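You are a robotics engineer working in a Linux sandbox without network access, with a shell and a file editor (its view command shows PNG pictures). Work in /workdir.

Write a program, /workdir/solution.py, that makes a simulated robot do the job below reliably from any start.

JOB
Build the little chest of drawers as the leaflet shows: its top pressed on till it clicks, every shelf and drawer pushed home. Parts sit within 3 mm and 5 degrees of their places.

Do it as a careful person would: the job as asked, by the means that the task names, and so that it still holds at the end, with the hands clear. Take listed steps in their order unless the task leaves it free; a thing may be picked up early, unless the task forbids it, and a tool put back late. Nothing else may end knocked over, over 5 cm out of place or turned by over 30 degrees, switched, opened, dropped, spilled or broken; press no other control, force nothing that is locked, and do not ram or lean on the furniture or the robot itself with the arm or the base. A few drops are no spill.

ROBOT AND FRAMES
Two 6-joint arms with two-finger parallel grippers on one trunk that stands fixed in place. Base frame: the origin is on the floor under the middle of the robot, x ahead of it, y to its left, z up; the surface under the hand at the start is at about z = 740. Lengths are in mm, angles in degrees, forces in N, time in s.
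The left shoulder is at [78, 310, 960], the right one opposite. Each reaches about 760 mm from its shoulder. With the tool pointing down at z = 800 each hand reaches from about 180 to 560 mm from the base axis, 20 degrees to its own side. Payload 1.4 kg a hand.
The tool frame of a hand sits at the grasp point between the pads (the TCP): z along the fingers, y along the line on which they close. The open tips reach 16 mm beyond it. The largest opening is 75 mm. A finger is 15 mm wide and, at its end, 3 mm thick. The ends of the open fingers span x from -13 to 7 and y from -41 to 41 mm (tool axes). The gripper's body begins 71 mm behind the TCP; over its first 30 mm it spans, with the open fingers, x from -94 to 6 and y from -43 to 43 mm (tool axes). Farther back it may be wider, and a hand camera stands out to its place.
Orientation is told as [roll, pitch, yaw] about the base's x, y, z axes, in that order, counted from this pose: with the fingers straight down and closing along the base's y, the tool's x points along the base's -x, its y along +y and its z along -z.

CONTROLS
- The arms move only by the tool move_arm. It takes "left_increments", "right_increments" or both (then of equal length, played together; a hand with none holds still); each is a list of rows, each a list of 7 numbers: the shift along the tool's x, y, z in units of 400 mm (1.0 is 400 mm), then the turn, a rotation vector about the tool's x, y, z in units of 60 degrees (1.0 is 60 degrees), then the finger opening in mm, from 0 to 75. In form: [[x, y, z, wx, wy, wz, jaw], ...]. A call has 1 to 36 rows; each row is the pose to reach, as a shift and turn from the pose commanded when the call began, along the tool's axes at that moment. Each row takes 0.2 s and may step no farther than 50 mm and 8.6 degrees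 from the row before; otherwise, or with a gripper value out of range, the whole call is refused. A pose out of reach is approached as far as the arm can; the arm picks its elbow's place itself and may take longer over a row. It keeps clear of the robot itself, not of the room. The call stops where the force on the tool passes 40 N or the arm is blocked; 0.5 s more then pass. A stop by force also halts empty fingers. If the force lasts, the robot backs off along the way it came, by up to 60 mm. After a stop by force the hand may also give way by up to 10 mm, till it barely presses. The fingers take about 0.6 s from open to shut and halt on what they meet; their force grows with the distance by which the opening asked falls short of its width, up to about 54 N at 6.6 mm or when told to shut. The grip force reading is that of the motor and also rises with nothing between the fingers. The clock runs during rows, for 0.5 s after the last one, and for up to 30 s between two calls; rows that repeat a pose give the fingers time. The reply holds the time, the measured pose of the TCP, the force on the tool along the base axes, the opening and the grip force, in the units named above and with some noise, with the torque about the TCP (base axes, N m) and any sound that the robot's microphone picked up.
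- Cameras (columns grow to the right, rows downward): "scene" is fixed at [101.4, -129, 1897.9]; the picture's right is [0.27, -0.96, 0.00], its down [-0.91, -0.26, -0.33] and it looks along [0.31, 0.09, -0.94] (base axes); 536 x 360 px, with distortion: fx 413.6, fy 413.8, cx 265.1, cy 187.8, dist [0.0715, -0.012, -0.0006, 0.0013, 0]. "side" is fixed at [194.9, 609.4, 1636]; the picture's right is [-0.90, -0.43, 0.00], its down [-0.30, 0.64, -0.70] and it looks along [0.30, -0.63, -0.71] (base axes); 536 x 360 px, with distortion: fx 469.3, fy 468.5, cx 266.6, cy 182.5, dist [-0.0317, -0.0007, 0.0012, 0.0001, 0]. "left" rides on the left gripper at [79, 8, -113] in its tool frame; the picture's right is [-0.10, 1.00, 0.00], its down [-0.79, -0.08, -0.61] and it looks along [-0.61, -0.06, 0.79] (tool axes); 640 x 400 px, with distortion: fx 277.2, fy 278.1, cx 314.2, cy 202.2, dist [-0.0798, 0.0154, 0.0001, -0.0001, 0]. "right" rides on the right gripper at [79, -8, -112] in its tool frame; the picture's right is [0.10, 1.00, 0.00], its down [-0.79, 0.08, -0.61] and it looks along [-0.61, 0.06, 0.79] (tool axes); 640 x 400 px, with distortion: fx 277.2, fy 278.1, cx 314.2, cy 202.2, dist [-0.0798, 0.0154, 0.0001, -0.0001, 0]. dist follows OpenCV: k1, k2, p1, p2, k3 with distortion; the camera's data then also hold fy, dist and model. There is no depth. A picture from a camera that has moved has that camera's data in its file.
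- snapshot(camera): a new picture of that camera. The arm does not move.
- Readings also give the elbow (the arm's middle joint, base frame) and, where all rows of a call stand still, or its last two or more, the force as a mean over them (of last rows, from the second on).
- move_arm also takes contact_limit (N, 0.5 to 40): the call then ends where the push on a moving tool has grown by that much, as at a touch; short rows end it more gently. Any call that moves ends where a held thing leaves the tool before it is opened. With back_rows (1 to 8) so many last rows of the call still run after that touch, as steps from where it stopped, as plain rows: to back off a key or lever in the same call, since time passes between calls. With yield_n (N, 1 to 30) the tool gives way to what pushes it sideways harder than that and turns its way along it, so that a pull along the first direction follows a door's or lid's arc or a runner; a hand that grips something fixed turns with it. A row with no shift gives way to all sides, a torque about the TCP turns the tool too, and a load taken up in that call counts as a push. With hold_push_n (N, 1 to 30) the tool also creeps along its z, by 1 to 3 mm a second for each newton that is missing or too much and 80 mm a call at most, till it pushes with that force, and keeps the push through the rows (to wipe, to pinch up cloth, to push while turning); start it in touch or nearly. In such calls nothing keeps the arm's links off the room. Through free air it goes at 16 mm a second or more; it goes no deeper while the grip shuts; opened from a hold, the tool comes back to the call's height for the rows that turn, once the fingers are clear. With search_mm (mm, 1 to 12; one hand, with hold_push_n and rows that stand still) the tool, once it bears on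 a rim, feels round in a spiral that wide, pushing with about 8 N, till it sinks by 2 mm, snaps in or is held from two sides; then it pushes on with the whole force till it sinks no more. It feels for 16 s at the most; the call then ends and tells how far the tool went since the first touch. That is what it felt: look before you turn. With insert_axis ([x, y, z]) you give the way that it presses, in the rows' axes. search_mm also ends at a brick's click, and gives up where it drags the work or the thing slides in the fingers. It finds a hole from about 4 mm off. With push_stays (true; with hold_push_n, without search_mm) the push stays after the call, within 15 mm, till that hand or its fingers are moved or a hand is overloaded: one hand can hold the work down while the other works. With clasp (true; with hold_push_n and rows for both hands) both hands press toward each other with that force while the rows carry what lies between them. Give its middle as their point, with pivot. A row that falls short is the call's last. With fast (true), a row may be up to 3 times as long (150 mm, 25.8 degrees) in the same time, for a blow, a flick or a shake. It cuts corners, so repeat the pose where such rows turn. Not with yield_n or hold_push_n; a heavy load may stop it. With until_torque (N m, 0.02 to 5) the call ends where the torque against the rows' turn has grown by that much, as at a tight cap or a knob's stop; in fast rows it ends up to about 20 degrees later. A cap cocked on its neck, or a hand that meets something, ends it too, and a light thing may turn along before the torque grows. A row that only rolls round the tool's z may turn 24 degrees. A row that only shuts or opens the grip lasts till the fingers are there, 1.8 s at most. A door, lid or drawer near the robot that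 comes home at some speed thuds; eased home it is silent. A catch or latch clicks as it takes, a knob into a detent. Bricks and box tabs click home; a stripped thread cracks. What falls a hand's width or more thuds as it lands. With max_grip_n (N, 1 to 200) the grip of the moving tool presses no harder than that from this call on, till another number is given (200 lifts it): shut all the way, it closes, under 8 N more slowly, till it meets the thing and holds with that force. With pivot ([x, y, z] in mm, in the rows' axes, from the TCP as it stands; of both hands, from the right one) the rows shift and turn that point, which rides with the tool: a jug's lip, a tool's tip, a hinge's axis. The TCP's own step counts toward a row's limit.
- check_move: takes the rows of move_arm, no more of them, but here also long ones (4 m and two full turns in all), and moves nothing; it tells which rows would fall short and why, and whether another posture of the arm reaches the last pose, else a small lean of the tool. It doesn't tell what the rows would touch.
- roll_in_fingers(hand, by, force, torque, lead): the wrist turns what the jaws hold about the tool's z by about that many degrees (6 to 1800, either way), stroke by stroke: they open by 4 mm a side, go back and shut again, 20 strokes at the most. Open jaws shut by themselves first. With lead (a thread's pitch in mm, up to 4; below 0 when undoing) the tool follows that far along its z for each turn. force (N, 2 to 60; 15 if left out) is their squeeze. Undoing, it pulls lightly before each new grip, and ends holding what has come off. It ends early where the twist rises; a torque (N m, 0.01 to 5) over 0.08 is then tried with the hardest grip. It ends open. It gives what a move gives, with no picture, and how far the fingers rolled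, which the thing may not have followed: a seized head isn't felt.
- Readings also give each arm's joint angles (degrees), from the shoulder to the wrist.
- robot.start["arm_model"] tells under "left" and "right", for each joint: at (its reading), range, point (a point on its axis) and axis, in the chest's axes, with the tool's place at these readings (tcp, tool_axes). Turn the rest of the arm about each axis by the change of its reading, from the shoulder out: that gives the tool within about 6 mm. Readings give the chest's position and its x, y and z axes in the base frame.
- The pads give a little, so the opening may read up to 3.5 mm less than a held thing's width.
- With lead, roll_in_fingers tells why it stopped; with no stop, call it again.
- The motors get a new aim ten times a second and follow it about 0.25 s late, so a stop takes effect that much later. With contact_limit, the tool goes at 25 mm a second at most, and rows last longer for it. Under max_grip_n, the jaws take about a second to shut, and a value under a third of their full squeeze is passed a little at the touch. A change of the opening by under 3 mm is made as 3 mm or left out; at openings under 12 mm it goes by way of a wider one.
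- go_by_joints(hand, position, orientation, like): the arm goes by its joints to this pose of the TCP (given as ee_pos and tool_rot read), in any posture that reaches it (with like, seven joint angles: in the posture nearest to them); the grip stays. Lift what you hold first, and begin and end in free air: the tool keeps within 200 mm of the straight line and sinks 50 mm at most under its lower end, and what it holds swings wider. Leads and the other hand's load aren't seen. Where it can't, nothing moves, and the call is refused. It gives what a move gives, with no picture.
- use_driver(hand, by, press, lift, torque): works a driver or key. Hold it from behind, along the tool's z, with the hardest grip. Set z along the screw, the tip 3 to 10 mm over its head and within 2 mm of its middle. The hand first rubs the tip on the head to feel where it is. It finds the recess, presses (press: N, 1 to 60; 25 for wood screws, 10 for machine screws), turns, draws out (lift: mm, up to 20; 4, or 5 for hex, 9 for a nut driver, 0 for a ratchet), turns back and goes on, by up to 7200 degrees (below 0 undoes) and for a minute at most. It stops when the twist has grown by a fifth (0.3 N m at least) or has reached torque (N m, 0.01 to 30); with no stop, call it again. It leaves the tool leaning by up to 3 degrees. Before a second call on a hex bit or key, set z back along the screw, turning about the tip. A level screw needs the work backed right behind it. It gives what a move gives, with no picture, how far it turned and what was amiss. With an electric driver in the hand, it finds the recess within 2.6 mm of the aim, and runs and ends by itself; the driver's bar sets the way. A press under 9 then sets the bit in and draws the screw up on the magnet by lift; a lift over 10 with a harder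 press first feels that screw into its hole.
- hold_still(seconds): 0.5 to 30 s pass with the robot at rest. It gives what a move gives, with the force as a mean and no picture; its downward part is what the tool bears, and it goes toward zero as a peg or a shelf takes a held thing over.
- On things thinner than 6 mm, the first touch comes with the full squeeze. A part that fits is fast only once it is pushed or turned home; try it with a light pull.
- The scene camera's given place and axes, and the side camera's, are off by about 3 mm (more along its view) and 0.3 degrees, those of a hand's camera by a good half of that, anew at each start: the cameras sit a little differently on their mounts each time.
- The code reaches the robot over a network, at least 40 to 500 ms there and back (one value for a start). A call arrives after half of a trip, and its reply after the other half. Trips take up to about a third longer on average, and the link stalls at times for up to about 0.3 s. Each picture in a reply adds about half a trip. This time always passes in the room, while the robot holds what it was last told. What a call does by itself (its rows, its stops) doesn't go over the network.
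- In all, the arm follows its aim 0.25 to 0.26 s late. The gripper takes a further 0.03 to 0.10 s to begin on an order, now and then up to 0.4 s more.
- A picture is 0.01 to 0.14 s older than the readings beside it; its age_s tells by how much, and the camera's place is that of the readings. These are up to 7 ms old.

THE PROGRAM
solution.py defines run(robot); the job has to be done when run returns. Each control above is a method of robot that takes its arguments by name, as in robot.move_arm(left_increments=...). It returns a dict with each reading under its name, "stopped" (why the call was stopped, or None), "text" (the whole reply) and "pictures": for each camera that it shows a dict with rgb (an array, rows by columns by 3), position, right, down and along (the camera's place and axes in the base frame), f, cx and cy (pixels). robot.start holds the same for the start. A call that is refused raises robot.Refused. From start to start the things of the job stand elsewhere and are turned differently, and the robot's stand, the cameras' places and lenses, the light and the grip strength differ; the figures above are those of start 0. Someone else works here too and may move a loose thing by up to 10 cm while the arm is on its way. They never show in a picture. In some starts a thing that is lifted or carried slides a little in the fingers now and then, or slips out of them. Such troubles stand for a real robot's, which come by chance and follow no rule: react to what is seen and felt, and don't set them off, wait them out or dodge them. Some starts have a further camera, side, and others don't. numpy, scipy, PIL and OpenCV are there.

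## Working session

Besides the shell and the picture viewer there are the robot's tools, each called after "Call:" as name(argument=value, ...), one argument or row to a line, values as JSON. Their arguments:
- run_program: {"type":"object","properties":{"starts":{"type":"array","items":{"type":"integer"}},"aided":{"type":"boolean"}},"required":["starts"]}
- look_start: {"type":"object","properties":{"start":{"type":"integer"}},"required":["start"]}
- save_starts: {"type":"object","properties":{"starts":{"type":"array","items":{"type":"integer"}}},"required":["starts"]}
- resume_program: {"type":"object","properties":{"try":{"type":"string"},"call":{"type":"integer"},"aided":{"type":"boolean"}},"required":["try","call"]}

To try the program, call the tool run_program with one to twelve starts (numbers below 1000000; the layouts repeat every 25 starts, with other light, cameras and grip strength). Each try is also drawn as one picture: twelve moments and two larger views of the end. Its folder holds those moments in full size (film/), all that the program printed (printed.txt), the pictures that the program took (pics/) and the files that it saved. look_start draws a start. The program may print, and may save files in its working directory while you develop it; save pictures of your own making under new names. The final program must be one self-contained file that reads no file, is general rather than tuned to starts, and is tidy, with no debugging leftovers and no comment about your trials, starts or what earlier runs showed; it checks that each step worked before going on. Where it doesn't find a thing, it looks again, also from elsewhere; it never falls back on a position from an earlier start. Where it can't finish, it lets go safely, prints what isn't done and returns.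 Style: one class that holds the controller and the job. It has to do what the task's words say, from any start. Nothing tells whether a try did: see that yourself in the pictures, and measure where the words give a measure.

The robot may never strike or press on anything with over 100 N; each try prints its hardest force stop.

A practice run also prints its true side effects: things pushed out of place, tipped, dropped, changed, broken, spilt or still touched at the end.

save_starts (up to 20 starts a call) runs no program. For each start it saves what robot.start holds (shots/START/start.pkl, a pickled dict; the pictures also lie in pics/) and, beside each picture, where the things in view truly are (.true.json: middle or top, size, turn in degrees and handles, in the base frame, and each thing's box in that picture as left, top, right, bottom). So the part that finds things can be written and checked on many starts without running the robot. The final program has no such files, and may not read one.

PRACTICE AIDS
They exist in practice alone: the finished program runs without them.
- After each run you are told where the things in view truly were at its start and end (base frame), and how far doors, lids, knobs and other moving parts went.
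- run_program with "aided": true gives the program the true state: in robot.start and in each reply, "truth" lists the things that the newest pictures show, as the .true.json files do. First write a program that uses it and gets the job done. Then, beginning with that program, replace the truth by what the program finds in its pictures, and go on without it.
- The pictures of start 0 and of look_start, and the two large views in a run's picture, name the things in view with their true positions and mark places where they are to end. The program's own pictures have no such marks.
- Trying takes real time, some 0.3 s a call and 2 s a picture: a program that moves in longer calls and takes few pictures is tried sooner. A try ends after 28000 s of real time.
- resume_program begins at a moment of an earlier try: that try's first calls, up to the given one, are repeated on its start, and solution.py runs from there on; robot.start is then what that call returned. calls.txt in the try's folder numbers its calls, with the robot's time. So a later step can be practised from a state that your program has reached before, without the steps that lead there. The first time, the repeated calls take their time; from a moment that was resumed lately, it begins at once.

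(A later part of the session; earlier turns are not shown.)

```bash
cd /workdir && cat s/e_paths.py s/g_job.py s/h_run.py
```

```text
    # ------------------------------------------------------------ free paths

    def other(self, arm):
        return self.right if arm is self.left else self.left

    def moving_points(self, arm, jaw=None):
        """Points of the hand and of what it holds, in the tool's frame."""
        points = hand_points(arm.gap if jaw is None else jaw)
        if arm.load:
            points = np.vstack([points, apply(arm.load.local, SKINS[arm.load.kind])])
        return points

    def room(self, world, ignore=(), give=0, most=40):
        """For each row of points, how near it comes to the room and to the parts as last seen.

        The table and the board count as so many mm farther off as give says.
        """
        nearest = np.minimum(world[..., 2] - (BOARD_TOP - 9) + give, most)
        skipped = [*ignore, self.left.load, self.right.load]
        solids = [(thing.shape, self.place(thing), give * (thing is self.board))
                  for thing in self.things if not any(thing is other for other in skipped)]
        for shape, frame, extra in solids + [(SURROUNDINGS, self.board.local, 0)] * self.board.known:
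            local = apply(inv(frame), world)
            close = ((local > shape.low - most) & (local < shape.high + most)).all(-1)
            nearest[close] = np.minimum(nearest[close], outside(shape, local[close]) + extra)
        return nearest.min(1)

    def clearance(self, points, tools, ignore=(), give=0):
        """For each tool pose, the room around these points of the tool."""
        if len(tools) > 60:
            return np.concatenate([self.clearance(points, half, ignore, give) for half in np.array_split(tools, 2)])
        return self.room(np.einsum("nij,pj->npi", tools[:, :3, :3], points) + tools[:, None, :3, 3], ignore, give)

    def wrist_gap(self, arm, joints):
        """For each row of joint angles, the room around the wrist's motors."""
        return self.room(apply(base_error(arm), forward(arm, joints)[1][:, 3:5]), most=80) - 40

    def arm_balls(self, arm, joints):
        """Centres of balls of about 45 mm radius that cover an arm from its elbow on, and its load."""
        tools, points, _ = forward(arm, joints)
        hand = np.array([[-44, 0, -160], [-65, 0, -100], [-15, 0, -100], [55, 0, -112], [-20, 0, -35], [-55, 0, -60.]])
        if arm.load:
            corners = apply(arm.load.local, box(*np.c_[arm.load.shape.low, arm.load.shape.high].ravel()))
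            hand = np.vstack([hand, (corners + load_middle(arm)) / 2])
        hand = np.einsum("...ij,pj->...pi", tools[..., :3, :3], hand) + tools[..., None, :3, 3]
        links = [points[..., 2, :] * (1 - s) + points[..., 3, :] * s for s in (0, .25, .5, .75, 1)] + [points[..., 4, :]]
        return np.concatenate([np.stack(links, -2), hand], -2)

    def arm_gap(self, arm, joints):
        """For each row of joint angles, the gap to the other arm."""
        theirs = self.arm_balls(self.other(arm), self.other(arm).joints)
        return np.linalg.norm(self.arm_balls(arm, joints)[:, :, None] - theirs, axis=-1).min((1, 2)) - 90

    def raised(self, arm, tool, rise):
        """The pose lifted, and drawn toward the shoulder as far as it must be to stay in reach."""
        inward = unit(arm.lines[0, :2, 0] - tool[:2, 3])
        options = [at(*way * inward, rise) @ tool @ at(pitch=-lean) for lean in (0, 15) for way in range(0, 200, 20)]
        return options[np.argmax(np.minimum(self.reach_margin(arm, options), 2))]

    def freedom(self, arm, joints, points):
        """For each row of joint angles, the tool's place and its room to all that it might hit."""
        tools = base_error(arm) @ forward(arm, joints + joint_errors(arm, joints[len(joints) // 2]))[0]
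        return tools[:, :3, 3], np.min([self.clearance(points, tools), self.wrist_gap(arm, joints),
                                        self.arm_gap(arm, joints), body_gap(arm, joints) + 15], 0)

    def passing_chest(self, arm):
        """Whether a load might fall behind the chest. It is then carried low along the lane."""
        return bool(arm.load) and self.top.parent is self.plinth

    def road_map(self, arm, goal, points):
        """Joint angles: the start, the goal, both lifted, and free detours, some of them over the board's near half."""
        start = self.tool(arm)
        lifted = [self.raised(arm, tool, rise) for tool in (start, goal) for rise in (30, 70, 120, 180, 250)]
        nodes = np.vstack([arm.joints, self.solve(arm, [goal])[0], self.solve(arm, lifted)[0]])
        detours = nodes[0] + self.random.random((150, 1)) * (nodes[1] - nodes[0])
        sets = [detours + self.random.normal((0, -20, 0, 0, 0, 0), 20, (150, 6)) * DEG]
        if self.passing_chest(arm):
            tools = jostled(base_error(arm) @ forward(arm, detours)[0], 0, (12, 12, 40), self.random)
            tools[:, 0, 3] = self.board.local[0, 3] + LANE + self.random.uniform(-45, 25, 150)
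            tools[:, 2, 3] = BOARD_TOP + self.random.uniform(90, 200, 150)
            sets.append(self.solve(arm, tools)[0])
        for detours in np.clip(sets, *arm.limits * .96):
            places, free = self.freedom(arm, detours, points)
            nodes = np.vstack([nodes, detours[(free > 28) & (places[:, 2] < 1150) & (places[:, 0] > 170)][:35]])
        return nodes

    def road_costs(self, arm, nodes, points):
        """The length of each road and its cost: more where a load would fall far or land badly, or the chest is in the way."""
        lengths = np.linalg.norm((nodes[:, None] - nodes) * (1, 1, 1, .6, .6, .4), axis=2) + .1
        costs = lengths.copy()
        for share in (.2, .5, .8) * self.passing_chest(arm):
            tools = base_error(arm) @ forward(arm, nodes[:, None] * share + nodes * (1 - share))[0]
            across, height = (inv(self.board.local) @ tools)[..., ::2, 3].transpose(2, 0, 1)
            costs += lengths * np.abs(height) / 100 * (1 + ((across - LANE) / 60) ** 2)
            local, rim = inv(self.chest()) @ tools, np.vstack([HAND_RIM[::2], points[-len(SKINS[arm.load.kind])::6]])
            rim = rim @ local[..., :3, :3].swapaxes(-1, -2) + local[..., None, :3, 3]
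            costs[(np.abs(rim) < (85, 100, 185)).all(-1).any(-1)] *= 3
        return lengths, costs

    def route(self, arm, goal, points):
        """The corners of a short free way through joint space, from a road map that is checked as needed."""
        nodes = self.road_map(arm, goal, points)
        lengths, costs = self.road_costs(arm, nodes, points)
        ends, end_rooms = map(np.concatenate, zip(*[self.freedom(arm, nodes[k:k + 1], points) for k in (0, 1)]))

        def is_free(joints, margin):
            places, free = self.freedom(arm, joints, points)
            needed = (end_rooms - 3 + .08 * np.linalg.norm(places[:, None] - ends, axis=2)).min(1)
            return (free >= np.minimum(needed, margin)).all()

        for margin in (25, 14, 6):
            roads, checked = costs.copy(), set()
            while True:
                before, chain = dijkstra(roads, indices=0, return_predecessors=True)[1], [1]
                while chain[0] > 0:
                    chain.insert(0, before[chain[0]])
                if chain[0] < 0:
                    break
                unchecked = [road for road in zip(chain, chain[1:]) if road not in checked]
                if not unchecked:
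                    return nodes[chain]
                a, b = max(unchecked, key=lambda road: lengths[road])
                checked.add((a, b))
                if not (is_free(np.linspace(nodes[a], nodes[b], 6)[1:-1], margin)
                        and is_free(np.linspace(nodes[a], nodes[b], int(lengths[a, b] * 30) + 2), margin)):
                    roads[a, b] = roads[b, a] = 0
        raise RuntimeError(f"the {arm.hand} arm finds no free way")

    def travel(self, arm, goal, jaw=None):
        """Goes by the joints to a pose, around whatever is in the way."""
        if self.reach_margin(arm, [goal])[0] < -5:
            raise RuntimeError(f"a pose is out of the {arm.hand} arm's reach")
        self.get_in_step(arm)
        corners, path = self.route(arm, goal, self.moving_points(arm, max(arm.gap, jaw or 0))), []
        for a, b in zip(corners, corners[1:]):
            path += [a + (b - a) * share for share in eased(int(np.abs(b - a).max() / (4.5 * DEG)) + 1)]
        arm.jaw, arm.haven = arm.jaw if jaw is None else float(jaw), None
        self.follow(arm, path + path[-1:])
        if apart(self.tool(arm), goal)[0] > 30:
            raise RuntimeError(f"something holds the {arm.hand} arm up")
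        arm.haven = goal
        self.get_in_step(arm)

    def park(self, arm):
        goal = tool_at(170, arm.side * 460, 1010, arm.side * 20, 5)
        if not arm.load and apart(self.tool(arm), goal)[0] > 40:
            self.travel(arm, goal)

    def survey(self):
        """Finds the parts, then shows them to each hand's camera from several sides to learn the arms' errors."""
        for arm in self.arms:
            self.park(arm)
        self.find_board()
        for arm in self.arms:
            trusted = 0
            for spot in TOURS[arm.hand]:
                goal = self.board.local @ tool_at(*spot)
                if self.reach_margin(arm, [goal])[0] > 3:
                    self.travel(arm, goal)
                    view = self.look(arm)
                    trusted += view.trusted
                    if view.trusted and trusted > 2:
                        self.search_all(view)
            self.park(arm)
            if trusted < 3:
                raise RuntimeError(f"the {arm.hand} hand's camera does not make out the parts")


    # ------------------------------------------------------------ the job

    def stash_top(self):
        """Lays the top on the shelves, where the right hand reaches it. That makes room for the chest."""
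        top = self.top
        self.free_hands(top)
        for _ in range(5):
            if not holder(top):
                self.face(top, -90)
                self.pick_up(top)
            if self.lay_aside(holder(top), 2):
                return
            self.hand_over(holder(top))
        raise RuntimeError("the top does not get out of the way")

    def choose_site(self):
        """A place for the chest that is clear of the other parts and that both arms can work at."""
        sites = np.array([self.board.local @ at(u, v, 0, yaw)
                          for yaw in (-45, -40, -50, -35) for u in (64, 76, 86) for v in range(150, -40, -10)])
        rim = SKINS["plinth"][SKINS["plinth"][:, 2] == PLINTH_HEIGHT]
        merits = 1.5 * self.clearance(rim, sites, [self.plinth])
        for hand, poses in WORK_POSES.items():
            for tool in poses:
                merits = np.minimum(merits, self.reach_margin(self.arms[HANDS.index(hand)], sites @ tool))
        return sites[merits.argmax()]

    def place_plinth(self):
        arm, plinth, site = self.right, self.plinth, self.choose_site()
        if not arm.load:
            self.face(plinth, heading(site))
            merits = self.grip_merits(arm, plinth, PLINTH_GRIPS, plinth.local, [site])
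            if merits.max() < 0:
                raise RuntimeError("the right hand cannot get at the plinth")
            self.grasp(arm, plinth, PLINTH_GRIPS[self.choose(merits)])
        shifted = pose(self.place(plinth)[:3, :3], site[:3, 3])
        self.carry(arm, at(z=5) @ self.place(plinth), at(z=5) @ shifted, at(z=5) @ site, step=20)
        self.carry(arm, at(z=-3) @ site)
        self.release(arm, opening=58)
        self.put(plinth, None, at(*plinth.local[:2, 3], BOARD_TOP, heading(plinth.local)), .4, .15)
        self.let_move(plinth, 2.5, 2.5)
        self.move(arm, at(z=50) @ self.tool(arm), step=20)
        self.look(arm)
        distance, angle = apart(plinth.local, site)
        if not plinth.known or distance > 12 or angle > 6:
            raise RuntimeError("the plinth did not get to its place")

    def stand_upright(self, upright, seat):
        arm = self.obtain(upright, [self.chest() @ seat @ at(z=z) for z in (0, 60)])
        self.insert(arm, seat, UPRIGHT_ENTRY, apply(seat, (0, 0, 96)), (90, 75, 60, 105))
        for force in (2, 3, 4, 5):
            self.feed(arm, seat, [(at(-1, 0, 6), 1), (at(), 4), (at(), 6)], (1, 1, 0, 1.5), (0, 0, -force))
            self.look_both(arm, upright)
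            if self.offset(upright, seat)[2] < 4:
                break
        self.release(arm, self.plinth)
        self.move(arm, self.tool(arm) @ at(z=-50), step=20)
        self.verify(arm, upright, seat, (5, 5, 3))

    def fit_back(self, back, seat):
        if back.parent is self.plinth:
            self.grasp(self.right, back, BACK_GRIPS[0])
            self.withdraw(self.right, seat, BACK_ENTRY)
        arm = self.obtain(back, [self.chest() @ seat @ at(z=22) @ BACK_ENTRY.stops[0][0]])
        arm.opening = 22
        self.insert(arm, seat, BACK_ENTRY, (61, 0, 160), (0, -15, 15, -30))
        self.release(arm, self.plinth)
        self.move(arm, self.tool(arm) @ at(z=-50), step=20)
        self.verify(arm, back, seat, (5, 5, 8))

    def fit_top(self):
        arm, top, seat = self.right, self.top, TOP_SEAT
        if not self.clicked():
            if top.parent is self.plinth:
                self.put(top, None, self.place(top), 3, 3)
            self.obtain(top, [self.chest() @ at(z=25) @ seat])
            self.insert(arm, seat, TOP_ENTRY, (0, 0, 150), (0, -15, 15, -30))
            for force in range(18, 40, 3):
                if not self.clicked():
                    self.press(arm, (0, 0, -force))
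            if not self.clicked():
                raise RuntimeError("the top does not click")
        if arm.load:
            self.release(arm, self.plinth)
            self.move(arm, self.tool(arm) @ at(z=-50), step=20)
        self.verify(arm, top, seat, 6)

    def clicked(self):
        """Whether the top has snapped on, and not popped off since."""
        return self.heard.rfind("snap") > self.heard.rfind("pop")

    def slide_in(self, thing, seat):
        """Feeds a shelf or drawer in as far as the hand has room, and pushes it home."""
        arm = self.left
        if thing.parent is not self.plinth:
            self.obtain(thing, [self.chest() @ seat @ at(x) for x in (-160, -60)])
            plan = SHELF_ENTRY if thing.kind == "shelf" else DRAWER_ENTRIES[thing.colour]
            self.insert(arm, seat, plan, apply(seat, (-85, 0, 15)), (90, 75, 60, 105))
            self.release(arm, self.plinth)
            self.put(thing, self.plinth, seat @ at(self.offset(thing, seat)[0]), (2, .5, .6), .6)
            self.move(arm, at(*self.chest()[:3, :3] @ (-65, 0, 5)) @ self.tool(arm), step=20)
            if self.look_both(arm, thing) < .25:
                self.put(thing, None, self.place(thing), 3, 3)
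                self.look_both(arm, thing)
                raise RuntimeError(f"the {thing.kind} did not stay in")
        else:
            self.watch(self.right, self.chest() @ seat @ at(-85, 0, 15), (90, 75, 60, 105))
        self.push_home(thing, seat)

    def inspect(self, seats):
        """Looks from both sides whether the shelves and drawers have stayed home, and pushes those that have not."""
        for thing, seat in seats:
            self.put(thing, self.plinth, seat, (1.1, .3, .3), .2)
        doubted = set(range(len(seats)))
        for arm, yaws in ((self.left, (-25, -15, -35, 0)), (self.right, (45, 55, 35, 65))):
            self.park(self.other(arm))
            self.watch(arm, self.chest() @ at(-60, 0, 90), yaws, (45, 35, 25), (200, 240, 280))
            doubted &= {number for number, (thing, _) in enumerate(seats) if thing.support < .35}
        for number, (thing, seat) in enumerate(seats):
            if self.offset(thing, seat)[0] < -1.5 or (number in doubted and thing.kind == "drawer"):
                self.put(thing, self.plinth, seat @ at(-5), (2, .3, .3), .2)
                self.slide_in(thing, seat)

    def steps(self):
        """The leaflet's steps, each as a name, a method and its arguments."""
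        yield "look the parts over", self.survey
        yield "lay the top aside", self.stash_top
        yield "set the plinth", self.place_plinth
        for upright, y in zip(self.uprights, (-PITCH, 0, PITCH)):
            yield f"stand the {upright.kind}", self.stand_upright, upright, at(0, y, PLINTH_HEIGHT)
        yield "slide the back down", self.fit_back, self.back, BACK_SEAT
        yield "press the top on", self.fit_top
        self.shelves.sort(key=lambda shelf: shelf.local[1, 3])
        seats = [(shelf, at(0, y, PLINTH_HEIGHT + z + .5)) for shelf, (z, y) in zip(self.shelves, product(GROOVES, (-33, 33)))]
        seats += [(drawer, at(0, y, PLINTH_HEIGHT + DRAWER_FLOORS[drawer.colour] + .4))
                  for drawer, y in zip(self.drawers, (-33, 33) * 3)]
        for thing, seat in seats:
            yield f"slide a {thing.colour} {thing.kind} in", self.slide_in, thing, seat
        yield "check the chest", self.inspect, seats

    def recover(self):
        """Draws the hands back into free air after a mishap."""
        for arm in self.arms:
            try:
                if self.clearance(self.moving_points(arm), self.tool(arm)[None])[0] < 10:
                    self.move(arm, at(z=30) @ self.tool(arm) if arm.haven is None else arm.haven, step=20)
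            except RuntimeError as trouble:
                print(f"While backing off, {trouble}.")
            self.get_in_step(arm)

    def take_stock(self):
        """Finds what has been lost from sight, so that it is not run into."""
        for arm in self.arms:
            if arm.load and not arm.load.known:
                self.lay_aside(arm)
        for thing in self.things:
            if thing.fallen or self.mishaps == 2:
                self.locate(thing)
        if not all(thing.known for thing in self.things):
            self.scan()
        self.locate(self.plinth)

    def attempt(self, name, step, *arguments):
        for self.mishaps in range(8):
            try:
                if self.board.known:
                    self.take_stock()
                if "pop" in self.heard and not self.clicked():
                    self.fit_top()
                step(*arguments)
                return True
            except (RuntimeError, ValueError) as trouble:
                print(f"While trying to {name}, {trouble}.")
                self.recover()
        return False

    def let_go(self, arm, patient):
        """Takes a hand away. What it holds is put down or, failing that, lowered as far as there is room and let go."""
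        if arm.load and patient:
            self.lay_aside(arm)
        elif arm.load:
            tools = np.array([at(z=-way) @ self.tool(arm) for way in range(0, 300, 5)])
            room = np.minimum(self.clearance(self.moving_points(arm), tools) - 2, self.reach_margin(arm, tools))
            self.move(arm, tools[max((np.minimum.accumulate(room) > 0).sum() - 1, 0)], step=15)
            self.release(arm, opening=75)
            self.move(arm, self.tool(arm) @ at(z=-50), step=20)
        self.park(arm)

    def build(self):
        for name, *step in self.steps():
            if not self.attempt(name, *step):
                print(f"Not done: {name}, and all that follows.")
                break
        for patient, arm in product((True, True, False, False), self.arms):
            try:
                self.let_go(arm, patient)
            except RuntimeError as trouble:
                print(f"While clearing the {arm.hand} hand, {trouble}.")
                self.recover()


def run(robot):
    ChestBuilder(robot).build()
```

```bash
cd /workdir && cat s/f_hands.py
```

```text
    # ------------------------------------------------------------ finding

    def merit(self, arm, tools, points, room, ignore=(), give=0):
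        """Up to 15: how easily the arm reaches each pose while these points of the tool keep their room."""
        tools = np.array(tools)
        merits = np.minimum(self.reach_margin(arm, tools), 15)
        open_ones = merits > 0
        merits[open_ones] = np.minimum(merits[open_ones], 15 * self.clearance(points, tools[open_ones], ignore, give) / room)
        return merits

    def choose(self, merits):
        """The first option that serves well enough; after a mishap the best one, and after more any good one."""
        chance = self.random.uniform(.5 if self.mishaps > 1 else 1, 1, len(merits))
        return np.argmax(np.minimum(merits, 15 if self.mishaps else 8) * chance)

    def watch(self, arm, frame, yaws, leans=(42, 32, 22), distances=(290, 350)):
        """Looks at a frame's origin from the first of these sides that suits, if any does, and gives the view."""
        tools = np.array([frame @ tool_at(0, 0, 0, yaw, lean) @ at(*-(EYE + distance * GAZE))
                          for yaw, lean, distance in product(yaws, leans, distances)])
        merits = np.minimum(self.merit(arm, tools, hand_points(75), 30), self.arm_gap(arm, self.solve(arm, tools)[0]) / 3)
        if merits.max() > 3 and not arm.load:
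            self.travel(arm, tools[np.minimum(merits, 8).argmax()], 75)
            return self.look(arm)
        return None

    def look_down_on(self, arm, thing):
        self.park(self.other(arm))
        self.watch(arm, at(*apply(self.place(thing), middle(thing.kind))), np.multiply((-20, 10, -50, 40), arm.side),
                   (20, 5, 35), (210, 260, 310))

    def scan(self):
        """Looks for the lost things with the fixed camera."""
        for arm in self.arms:
            self.park(arm)
        view = self.snapshot("scene")
        self.fit(view, self.tracked())
        self.search_all(view)
        return view

    def hunt(self, thing):
        """Looks from several sides around the place where a thing was last known, and finds it in any pose."""
        last, fallen = thing.local, thing.fallen
        centre = apply(last, middle(thing.kind))[:2] + self.random.normal(0, 15 * self.mishaps, 2)
        views, looker = [self.with_clues(self.scan(), thing)], None
        for arm in self.arms:
            self.park(self.other(arm))
            for yaws in ((30, 15, 45), (-75, -90, -60), (-20, -35, -5)):
                view = self.watch(arm, at(*centre, BOARD_TOP + 20), np.multiply(yaws, arm.side), (15, 0, 30), (250, 300))
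                if view and view.trusted and not thing.known and not self.search(view, thing):
                    views, looker = views + [self.with_clues(view, thing)], arm
            if len(views) > 3 or thing.known:
                break
        if not looker or thing.known:
            return
        thing.fallen, thing.tumbled, thing.knob = False, True, 0
        self.put(thing, None, self.fallen_pose(thing, views, centre), 2, 2)
        self.look_down_on(looker, thing)
        if thing.support < .4:
            thing.known, thing.fallen, thing.local = False, fallen, last

    def locate(self, thing):
        """Looks for a lost thing with the fixed camera, around its last place, and then all over the board."""
        if not (thing.known or thing.fallen):
            self.scan()
        if not thing.known and seen_before(thing) and len(self.family(thing)) == 1:
            self.hunt(thing)
        for arm in (self.right, self.left):
            for spot in TOURS[arm.hand]:
                goal = self.board.local @ tool_at(*spot)
                if not (thing.known or thing.fallen or arm.load) and self.merit(arm, [goal], hand_points(75), 40)[0] > 8:
                    self.park(self.other(arm))
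                    self.travel(arm, goal)
                    self.search_all(self.look(arm))
        if not thing.known:
            raise RuntimeError(f"the {thing.kind} is not to be found")

    def face(self, thing, yaw):
        """Of the ways to regard a symmetric thing, takes one that is right side up and near a heading."""
        self.locate(thing)
        centre = at(*middle(thing.kind))
        ways = thing.local @ centre @ FLIPS[:4 if thing.kind in ("shelf", "back") else 2] @ inv(centre)
        best = np.argmax(2 * ways[:, 2, 2] + ways[:, :3, 0] @ at(yaw=yaw)[:3, 0])
        if best and not thing.parent:
            self.put(thing, None, ways[best], 1, 1)

    # ------------------------------------------------------------ taking and leaving

    def grip_merits(self, arm, thing, choices, frame, targets=()):
        """How well each grip serves for taking a thing at a pose and for bringing it to its targets."""
        tools, merits = np.array([grip.tool for grip in choices]), np.full(len(choices), 15.)
        skipped = self.family(self.board)[1:] if thing.parent is self.board else [thing]
        but_top = [other for other in self.things if other is not self.top or other is thing or not other.parent]
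        for opening, way in product({grip.opening for grip in choices}, (0, 45)):
            these = np.array([grip.opening == opening for grip in choices]) & (merits > 0)
            if these.any():
                poses, points = backed_off(thing.kind, frame @ tools[these], way), hand_points(opening)
                merits[these] = np.min([merits[these], self.merit(arm, poses, points, 6, skipped, 5),
                                        3 + self.clearance(points, poses, but_top, 40) / 3], 0)
        for target in targets:
            merits = np.minimum(merits, self.reach_margin(arm, target @ tools))
        return np.minimum(merits, 15 * np.array([grip.worth for grip in choices]))

    def confirm(self, arm, thing):
        """Looks whether a thing is still where it was."""
        before = self.place(thing)
        self.look(arm)
        if not thing.known or max(apart(before, self.place(thing))) > 15:
            thing.fallen = not thing.known and self.mishaps > 0
            raise RuntimeError(f"the {thing.kind} is not where it was")

    @staticmethod
    def check_grip(thing, before, leeway=(10, 7)):
        if holder(thing) and (np.array(apart(before, thing.local)) > leeway).any():
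            raise RuntimeError(f"the {thing.kind} has slid in the fingers")

    def square(self, arm):
        """The pads centre what hangs freely between them and turn it square; in their plane it stays as it is."""
        error = inv(arm.grip) @ inv(self.place(arm.load)) @ self.tool(arm)
        squared = twisted(np.r_[error[:3, 3], rotvec(error[:3, :3])] * (1, 0, 1, 0, 1, 0))
        self.put(arm.load, arm, inv(arm.grip @ squared), .6, .4)
        self.let_move(arm.load, 1.1, 1.2)

    def grasp(self, arm, thing, grip):
        """Closes the fingers on a thing."""
        self.park(self.other(arm))
        self.travel(arm, backed_off(thing.kind, self.place(thing) @ grip.tool, 60), grip.opening)
        self.confirm(arm, thing)
        self.work_with(arm, np.zeros(3))
        self.settle(arm, backed_off(thing.kind, self.place(thing) @ grip.tool, 32), 2.5, 1)
        self.confirm(arm, thing)
        self.settle(arm, self.place(thing) @ grip.tool, 1.8, 2)
        self.set_jaw(arm, 0, 6)
        if abs(arm.gap + 1 - grip.width) > 3.5 or arm.gap < 1.2:
            self.set_jaw(arm, grip.opening)
            self.let_move(thing, 3, 3)
            raise RuntimeError(f"the fingers missed the {thing.kind}")
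        arm.load, arm.grip, arm.opening, arm.width = thing, grip.tool, grip.opening, arm.gap
        self.square(arm)

    def carry(self, arm, *frames, **manner):
        """Moves the held thing in straight lines through these poses."""
        self.move(arm, *[frame @ inv(arm.load.local) for frame in frames], **manner)

    def lift(self, arm, thing, grip):
        """Takes a thing up. A panel goes so high that it clears the rack even if it slides in the fingers."""
        self.grasp(arm, thing, grip)
        rises = [35] if thing.kind in FACE_HEIGHT else [45, 100, 80, 60]
        reached = self.reach_margin(arm, [at(z=rise) @ self.tool(arm) for rise in rises]) > 0
        rise = max(np.array(rises)[reached], default=rises[0])
        self.carry(arm, at(z=rise) @ self.place(thing), step=35 if thing.kind in FACE_HEIGHT else 15)

    def release(self, arm, parent=None, opening=None):
        thing = arm.load
        arm.load, arm.lead = None, np.zeros(6)
        self.put(thing, parent, inv(self.place(parent)) @ self.place(thing), 1.5, 1.5)
        self.follow(arm, [arm.joints] * 2, (0, 0))
        self.set_jaw(arm, opening or arm.opening)

    def set_down(self, arm, frame):
        thing, grip = arm.load, inv(arm.load.local)
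        above = at(z=6 if thing.kind in FACE_HEIGHT else 26) @ frame
        self.travel(arm, at(z=19) @ above @ grip)
        if thing.known:
            self.confirm(arm, thing)
            self.work_with(arm, np.zeros(3))
            self.settle(arm, above @ inv(thing.local), 2.5, 2)
        self.carry(arm, at(z=-3) @ frame, step=5)
        self.release(arm, opening=None if thing.known else 75)
        self.move(arm, backed_off(thing.kind, self.tool(arm), 50), step=20)
        self.look(arm)

    def free_stages(self, thing):
        """The free places for gripping a thing anew, and their worth: most where the hand that fits it gets at it."""
        hand, choices = FITTING_GRIPS[thing.kind]
        stages = self.board.local @ np.array(STAGES[thing.kind])
        stages = stages[self.clearance(SKINS[thing.kind], stages, [thing, self.board, *self.shelves * (thing is self.top)]) > 8]
        merits = [self.grip_merits(self.arms[HANDS.index(hand)], thing, choices, stage).max() for stage in stages]
        return stages, np.where(np.array(merits) > 6, 1, .3)

    def resting_places(self, arm):
        """The stages, and spare places for the held thing as it hangs, with their merits."""
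        thing = arm.load
        stages, worths = self.free_stages(thing)
        rest = RESTS[np.argmax(RESTS[:, 2, :3] @ self.place(thing)[2, :3])]
        rest = at(z=-apply(rest, thing.shape.corners)[:, 2].min()) @ rest
        racked = [other for other in self.things if other.parent is self.board and thing.kind in RACK_SLOTS]
        spare = self.board.local @ np.array(SPARE_PLACES) @ rest
        spare = spare[self.clearance(SKINS[thing.kind], at(z=4) @ spare, give=5) > 8]
        frames = np.concatenate([stages, spare])
        tools = frames @ inv(thing.local)
        merits = np.minimum(*[self.merit(arm, at(z=rise) @ tools, hand_points(arm.opening), 6, racked, 5) for rise in (3, 25)])
        return frames, np.minimum(merits, 10) * np.r_[worths, np.full(len(spare), .1)]

    def lay_aside(self, arm, least=0):
        """Sets the held thing down on the best place in reach, and tells whether there was one of that merit."""
        frames, merits = self.resting_places(arm)
        if merits.max(initial=0) > least:
            self.park(self.other(arm))
            self.set_down(arm, frames[self.choose(np.where(merits > least, merits / 1.25, 0))])
        elif not least:
            raise RuntimeError(f"there is no room to lay the {arm.load.kind} down")
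        return not arm.load

    def pick_up(self, thing):
        """Lifts a thing with either hand, by a grip with which it can be staged or passed on if there is one."""
        hand, fitting = FITTING_GRIPS[thing.kind]
        stages, worths = self.free_stages(thing)
        options = []
        for choices in (MOVING_GRIPS.get(thing.kind), all_grips(thing.kind)):
            for arm in self.arms * bool(choices):
                merits = np.minimum(self.grip_merits(arm, thing, choices, self.place(thing)), 10)
                for number in np.argsort(-merits, kind="stable")[:min((merits > 0).sum(), 60)]:
                    grip, future = choices[number], [2]
                    if thing.kind not in FACE_HEIGHT:
                        future += [10 * (arm.hand != hand and hands_apart(grip.tool, grip.opening, fitting[0]) > 2)]
                    elif len(stages):
                        future += list(np.minimum(self.reach_margin(arm, at(z=15) @ stages @ grip.tool), 10) * worths)
                    options.append((min(merits[number], max(future)) + .05 * merits[number], arm, grip))
            if max([option[0] for option in options], default=0) > 3 and self.mishaps < 3:
                break
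        if not options:
            for arm in self.arms:
                self.look_down_on(arm, thing)
            raise RuntimeError(f"no hand can get at the {thing.kind}")
        _, arm, grip = options[self.choose(np.array([option[0] for option in options]) * .75)]
        self.lift(arm, thing, grip)

    def hand_over(self, giver):
        """Passes the held thing to the other hand, by a grip that is as near as may be to the one for fitting it."""
        thing, taker, held = giver.load, self.other(giver), inv(giver.load.local)
        hand, fitting = FITTING_GRIPS[thing.kind]
        choices = [grip for grip in fitting * (taker.hand == hand) if hands_apart(held, giver.opening, grip) > 2]
        if not choices:
            spare = [grip for grip in all_grips(thing.kind) if hands_apart(held, giver.opening, grip) > 4]
            worths = [grip.worth + (hands_apart(grip.tool, grip.opening, fitting[0]) > 3) * (thing.kind not in FACE_HEIGHT)
                      + .3 * self.random.random() for grip in spare]
            choices = [spare[number] for number in np.argsort(worths)[::-1][:8]]
        frames = jostled(np.array([at(330, 0, 890)] * 1500), 25, 150, self.random) @ at(*-middle(thing.kind))
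        frames[0] = at(330, 0, 870)
        giving = self.merit(giver, frames @ held, self.moving_points(giver), 40)
        frames, giving = frames[giving > 3], giving[giving > 3]
        if not (choices and len(frames)):
            raise RuntimeError(f"the {thing.kind} cannot be passed on")
        theirs, merits = self.arm_balls(giver, self.solve(giver, frames @ held)[0])[:, None, :6], []
        for grip in choices:
            ours = self.arm_balls(taker, self.solve(taker, frames @ grip.tool)[0])[:, :6, None]
            merits.append(np.min([giving, (np.linalg.norm(ours - theirs, axis=-1).min((1, 2)) - 90) / 3,
                                  *[self.merit(taker, frames @ grip.tool @ at(z=-way), PALM_SKIN[::4], 40) for way in (0, 60)],
                                  self.reach_margin(giver, frames @ held @ at(z=-70)) + 3], 0))
        number, best = np.divmod(self.choose(np.ravel(merits)), len(frames))
        if merits[number][best] < 1:
            raise RuntimeError(f"the {thing.kind} cannot be passed on")
        self.park(taker)
        self.travel(giver, frames[best] @ held)
        grip = thing.local
        self.watch(taker, at(*apply(self.place(thing), middle(thing.kind)), heading(self.tool(giver))),
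                   (90, -90, 70, -70, 110, -110, 50, -50, 130, -130), (50, 35, 15))
        self.check_grip(thing, grip)
        self.grasp(taker, thing, choices[number])
        giver.load = None
        self.set_jaw(giver, min(giver.opening + 10, 75))
        self.move(giver, self.tool(giver) @ at(z=-70))
        self.look(giver)

    def free_hands(self, thing):
        """Lays down whatever else the hands hold, and the thing too if it is not known how it hangs."""
        for arm in self.arms:
            if arm.load and not (arm.load is thing and thing.known):
                self.lay_aside(arm)

    def serves(self, arm, choices, targets):
        """Whether the hand holds its load by about one of these grips, and has the reach and room for its targets."""
        tool = inv(arm.load.local)
        distance, angle = min((apart(tool, grip.tool) for grip in choices), key=sum)
        tools = np.array(targets) @ tool
        roomy = self.clearance(hand_points(arm.opening), tools).min() > 4 or (distance < 8 and angle < 8)
        return distance < 70 and angle < 32 and roomy and self.reach_margin(arm, tools).min() > 0

    def obtain(self, thing, targets):
        """Gets a part into the hand that fits it, by a grip that serves for that, and gives that arm."""
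        hand, choices = FITTING_GRIPS[thing.kind]
        arm, stale = self.arms[HANDS.index(hand)], self.mishaps in (2, 4)
        self.free_hands(thing)
        for _ in range(9):
            if arm.load and not stale and self.serves(arm, choices, targets):
                return arm
            stale = False
            if holder(thing):
                if not (thing.kind in FACE_HEIGHT and self.lay_aside(holder(thing), 2)):
                    self.hand_over(holder(thing))
                continue
            self.locate(thing)
            if thing.kind in FACING:
                self.face(thing, FACING[thing.kind])
            merits = self.grip_merits(arm, thing, choices, self.place(thing), targets)
            if merits.max() > 3:
                self.lift(arm, thing, choices[self.choose(merits)])
            else:
                self.pick_up(thing)
        raise RuntimeError(f"the {thing.kind} cannot be gripped for fitting")

    # ------------------------------------------------------------ fitting

    def chest(self):
        if not self.plinth.known:
            raise RuntimeError("the chest is not where it was")
        return self.plinth.local

    def offset(self, thing, seat, point=(0, 0, 0)):
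        """How far a point of a thing is from its place, along the axes of its seat in the chest."""
        return apply(inv(self.chest() @ seat) @ self.place(thing), point) - point

    def look_both(self, arm, thing):
        """Looks with both hands, and gives the share of a thing's edges that fit."""
        marks, grip = [], thing.local
        for looker in (arm, self.other(arm)):
            self.look(looker)
            marks.append((thing.shown, thing.shown * thing.support))
        self.check_grip(thing, grip, (25, 20))
        shown, fitting = np.sum(marks, 0)
        return (fitting + 3) / (shown + 6)

    def feed(self, arm, seat, stops, sway=(0, 0, 0, 0), force=(0, 0, 0), grip=None):
        """Leads a thing, trembling and swaying, through stops: a pose in its seat's frame and the rows to it.

        The grip is the tool's pose as seen from the thing; it is needed for one that is only pushed.
        """
        last, frames = stops[0][0], []
        for stop, rows in stops:
            frames += [between(last, stop, k / rows) for k in range(1, rows + 1)]
            last = stop
        waves = np.sin(np.outer(np.arange(len(frames)), 2 * np.pi / np.array([5, 7, 5, 12]))) * sway
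        frames = [at(*wave) @ frame for wave, frame in zip(waves, frames)] + frames[-1:] * 3
        path = self.joint_path(arm, self.chest() @ seat @ np.array(frames) @ (inv(arm.load.local) if grip is None else grip))
        self.follow(arm, path, np.r_[np.full(len(waves), 2.1), 1.4, .9, 0],
                    np.outer(np.r_[np.linspace(0, 1, len(waves)), 1, .5, 0], force))
        self.let_move(self.plinth, .7, .4)
        if arm.load and not arm.load.guided:
            self.let_move(arm.load, .7, 1)

    def align(self, arm, seat, tip, within):
        """Brings the tip of the held thing to its place at a seat, going by the cameras."""
        for attempt in range(5):
            self.settle(arm, self.chest() @ seat @ inv(arm.load.local), np.min(within), 2 if attempt else 1)
            self.look_both(arm, arm.load)
            if np.linalg.norm(self.offset(arm.load, seat, tip) / within) < 1:
                break

    def try_entry(self, arm, seat, plan, scatter):
        """Lines the held thing up, feeds it in and tells whether it went."""
        aim = seat @ at(*np.cross(plan.way, self.random.normal(0, scatter, 3)) + 1.5 * scatter * plan.way)
        self.align(arm, aim @ plan.stops[0][0], plan.tips[0], plan.within)
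        self.feed(arm, aim, plan.stops, plan.sway)
        self.look_both(arm, arm.load)
        return (np.abs(self.offset(arm.load, seat @ plan.goal, plan.tips)) < plan.fits).all()

    def feed_on(self, arm, seat, plan):
        """Feeds the held thing deeper, as far as the hand has room, and tells whether it followed."""
        stops = np.array([at(*plan.way * way) @ plan.goal for way in np.arange(0, -plan.way @ plan.goal[:3, 3], 3)])
        room = self.clearance(hand_points(arm.opening), self.chest() @ seat @ stops @ inv(arm.load.local))
        count = max((np.minimum.accumulate(room) > 5).sum(), 1)
        arm.load.guided = True
        self.feed(arm, seat, [(plan.goal, 1), (stops[count - 1], count)], plan.wiggle)
        self.look_both(arm, arm.load)
        return self.offset(arm.load, seat @ stops[count - 1], plan.tips[0]) @ plan.way > -10

    def withdraw(self, arm, seat, plan):
        """Draws the held thing straight out of its seat."""
        depth, clear = self.offset(arm.load, seat) @ plan.way, plan.stops[0][0][:3, 3] @ plan.way - 3
        rows = int(abs(depth - clear) / 5) + 4
        arm.load.guided = False
        self.feed(arm, seat, [(at(*plan.way * depth), 1), (at(*plan.way * clear), rows)])
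        self.square(arm)

    def insert(self, arm, seat, plan, watched, yaws):
        """Brings the held thing into its seat while the other hand watches a point of the chest."""
        thing = arm.load
        self.park(self.other(arm))
        grip = thing.local
        self.travel(arm, self.chest() @ seat @ at(*plan.standoff) @ plan.stops[0][0] @ inv(grip))
        self.look(arm)
        self.watch(self.other(arm), self.chest() @ at(*watched), yaws)
        self.check_grip(thing, grip)
        self.work_with(arm, apply(thing.local, plan.tips[0]), self.chest()[:3, :3] @ plan.way)
        for attempt in range(6):
            if self.try_entry(arm, seat, plan, min(.3 * attempt, 1)) and (not plan.wiggle or self.feed_on(arm, seat, plan)):
                return
            self.withdraw(arm, seat, plan)
        raise RuntimeError(f"the {thing.kind} does not go in")

    def verify(self, arm, thing, seat, tolerance):
        """Looks whether a part that was let go has come to sit in its place."""
        results = []
        for local in (seat, thing.local):
            self.put(thing, self.plinth, local, (1.2, 1.2, 2), 1)
            results.append((self.look_both(arm, thing), self.belief()))
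            if results[-1][0] > .55:
                break
        support, belief = max(results, key=lambda result: result[0])
        self.restore(belief)
        if support < .3:
            self.put(thing, None, self.place(thing), 3, 3)
            self.look_both(arm, thing)
        if support < .3 or (np.abs(self.offset(thing, seat, thing.shape.corners)) > tolerance).any():
            raise RuntimeError(f"the {thing.kind} does not sit in its place")
        self.put(thing, self.plinth, seat, .4, .3)

    def press(self, arm, force):
        """Builds up a force where the hand stands, and eases it off again. The arm's guard may end this early."""
        shares = np.r_[np.linspace(0, 1, int(np.linalg.norm(force) / 3) + 3), 1, 1]
        try:
            self.follow(arm, [arm.joints] * len(shares), np.ones(len(shares)), np.outer(shares, force))
            self.follow(arm, [arm.joints] * len(shares), np.zeros(len(shares)), np.outer(shares[::-1], force))
        except RuntimeError:
            if not arm.load:
                raise

    def touched_depth(self, arm, thing, seat):
        """Where a shelf or drawer is if the fingertips touch its front, counted from its seat."""
        edge = apply(inv(self.chest() @ seat) @ self.tool(arm), FINGER_EDGE)
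        return edge[(edge[:, 2] > 0) & (edge[:, 2] < thing.shape.high[2]), 0].max(initial=-200) + thing.shape.high[0]

    def push_home(self, thing, seat):
        """Pushes with the fingertips in short, rising strokes: pressed down, the part would jam and shove the chest."""
        arm, tool, depth = self.left, pusher(thing.kind, seat), self.offset(thing, seat)[0]
        self.travel(arm, self.chest() @ seat @ at(depth - 28) @ tool, 32)
        self.work_with(arm, np.zeros(3), self.chest()[:3, 0])
        self.look(arm)
        self.settle(arm, self.chest() @ seat @ at(depth - 9, 0, -1) @ tool, 2, 2)
        rise = 0
        for _ in range(14):
            before, aim = depth, depth + 20 if depth < -16 else 6
            self.feed(arm, seat, [(inv(self.chest() @ seat) @ self.tool(arm) @ inv(tool), 1), (at(depth - 6, 0, -1), 5),
                                  (at(aim, 0, 1.5 + rise - depth / 16), 9)], grip=tool)
            self.put(thing, self.plinth, seat @ at(max(depth, self.touched_depth(arm, thing, seat))), (1.5, .6, .6), .5)
            self.let_move(self.plinth, 1, .5)
            self.look(self.right)
            depth = max(depth, self.touched_depth(arm, thing, seat))
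            if aim == 6 and depth > (.5 if depth > before + 1 else -2):
                break
            rise = min(rise + 3, 6) if depth < before + 6 and aim < 6 else 0
        self.put(thing, self.plinth, seat @ at(min(depth, 1)), (1, .4, .4), .3)
        self.move(arm, self.chest() @ seat @ at(min(depth, 0) - 45) @ tool, step=20)
        self.let_move(self.plinth, 1.5, .7)
        if self.look_both(arm, thing) < .25 or depth < -2:
            raise RuntimeError(f"the {thing.kind} is not home")
```

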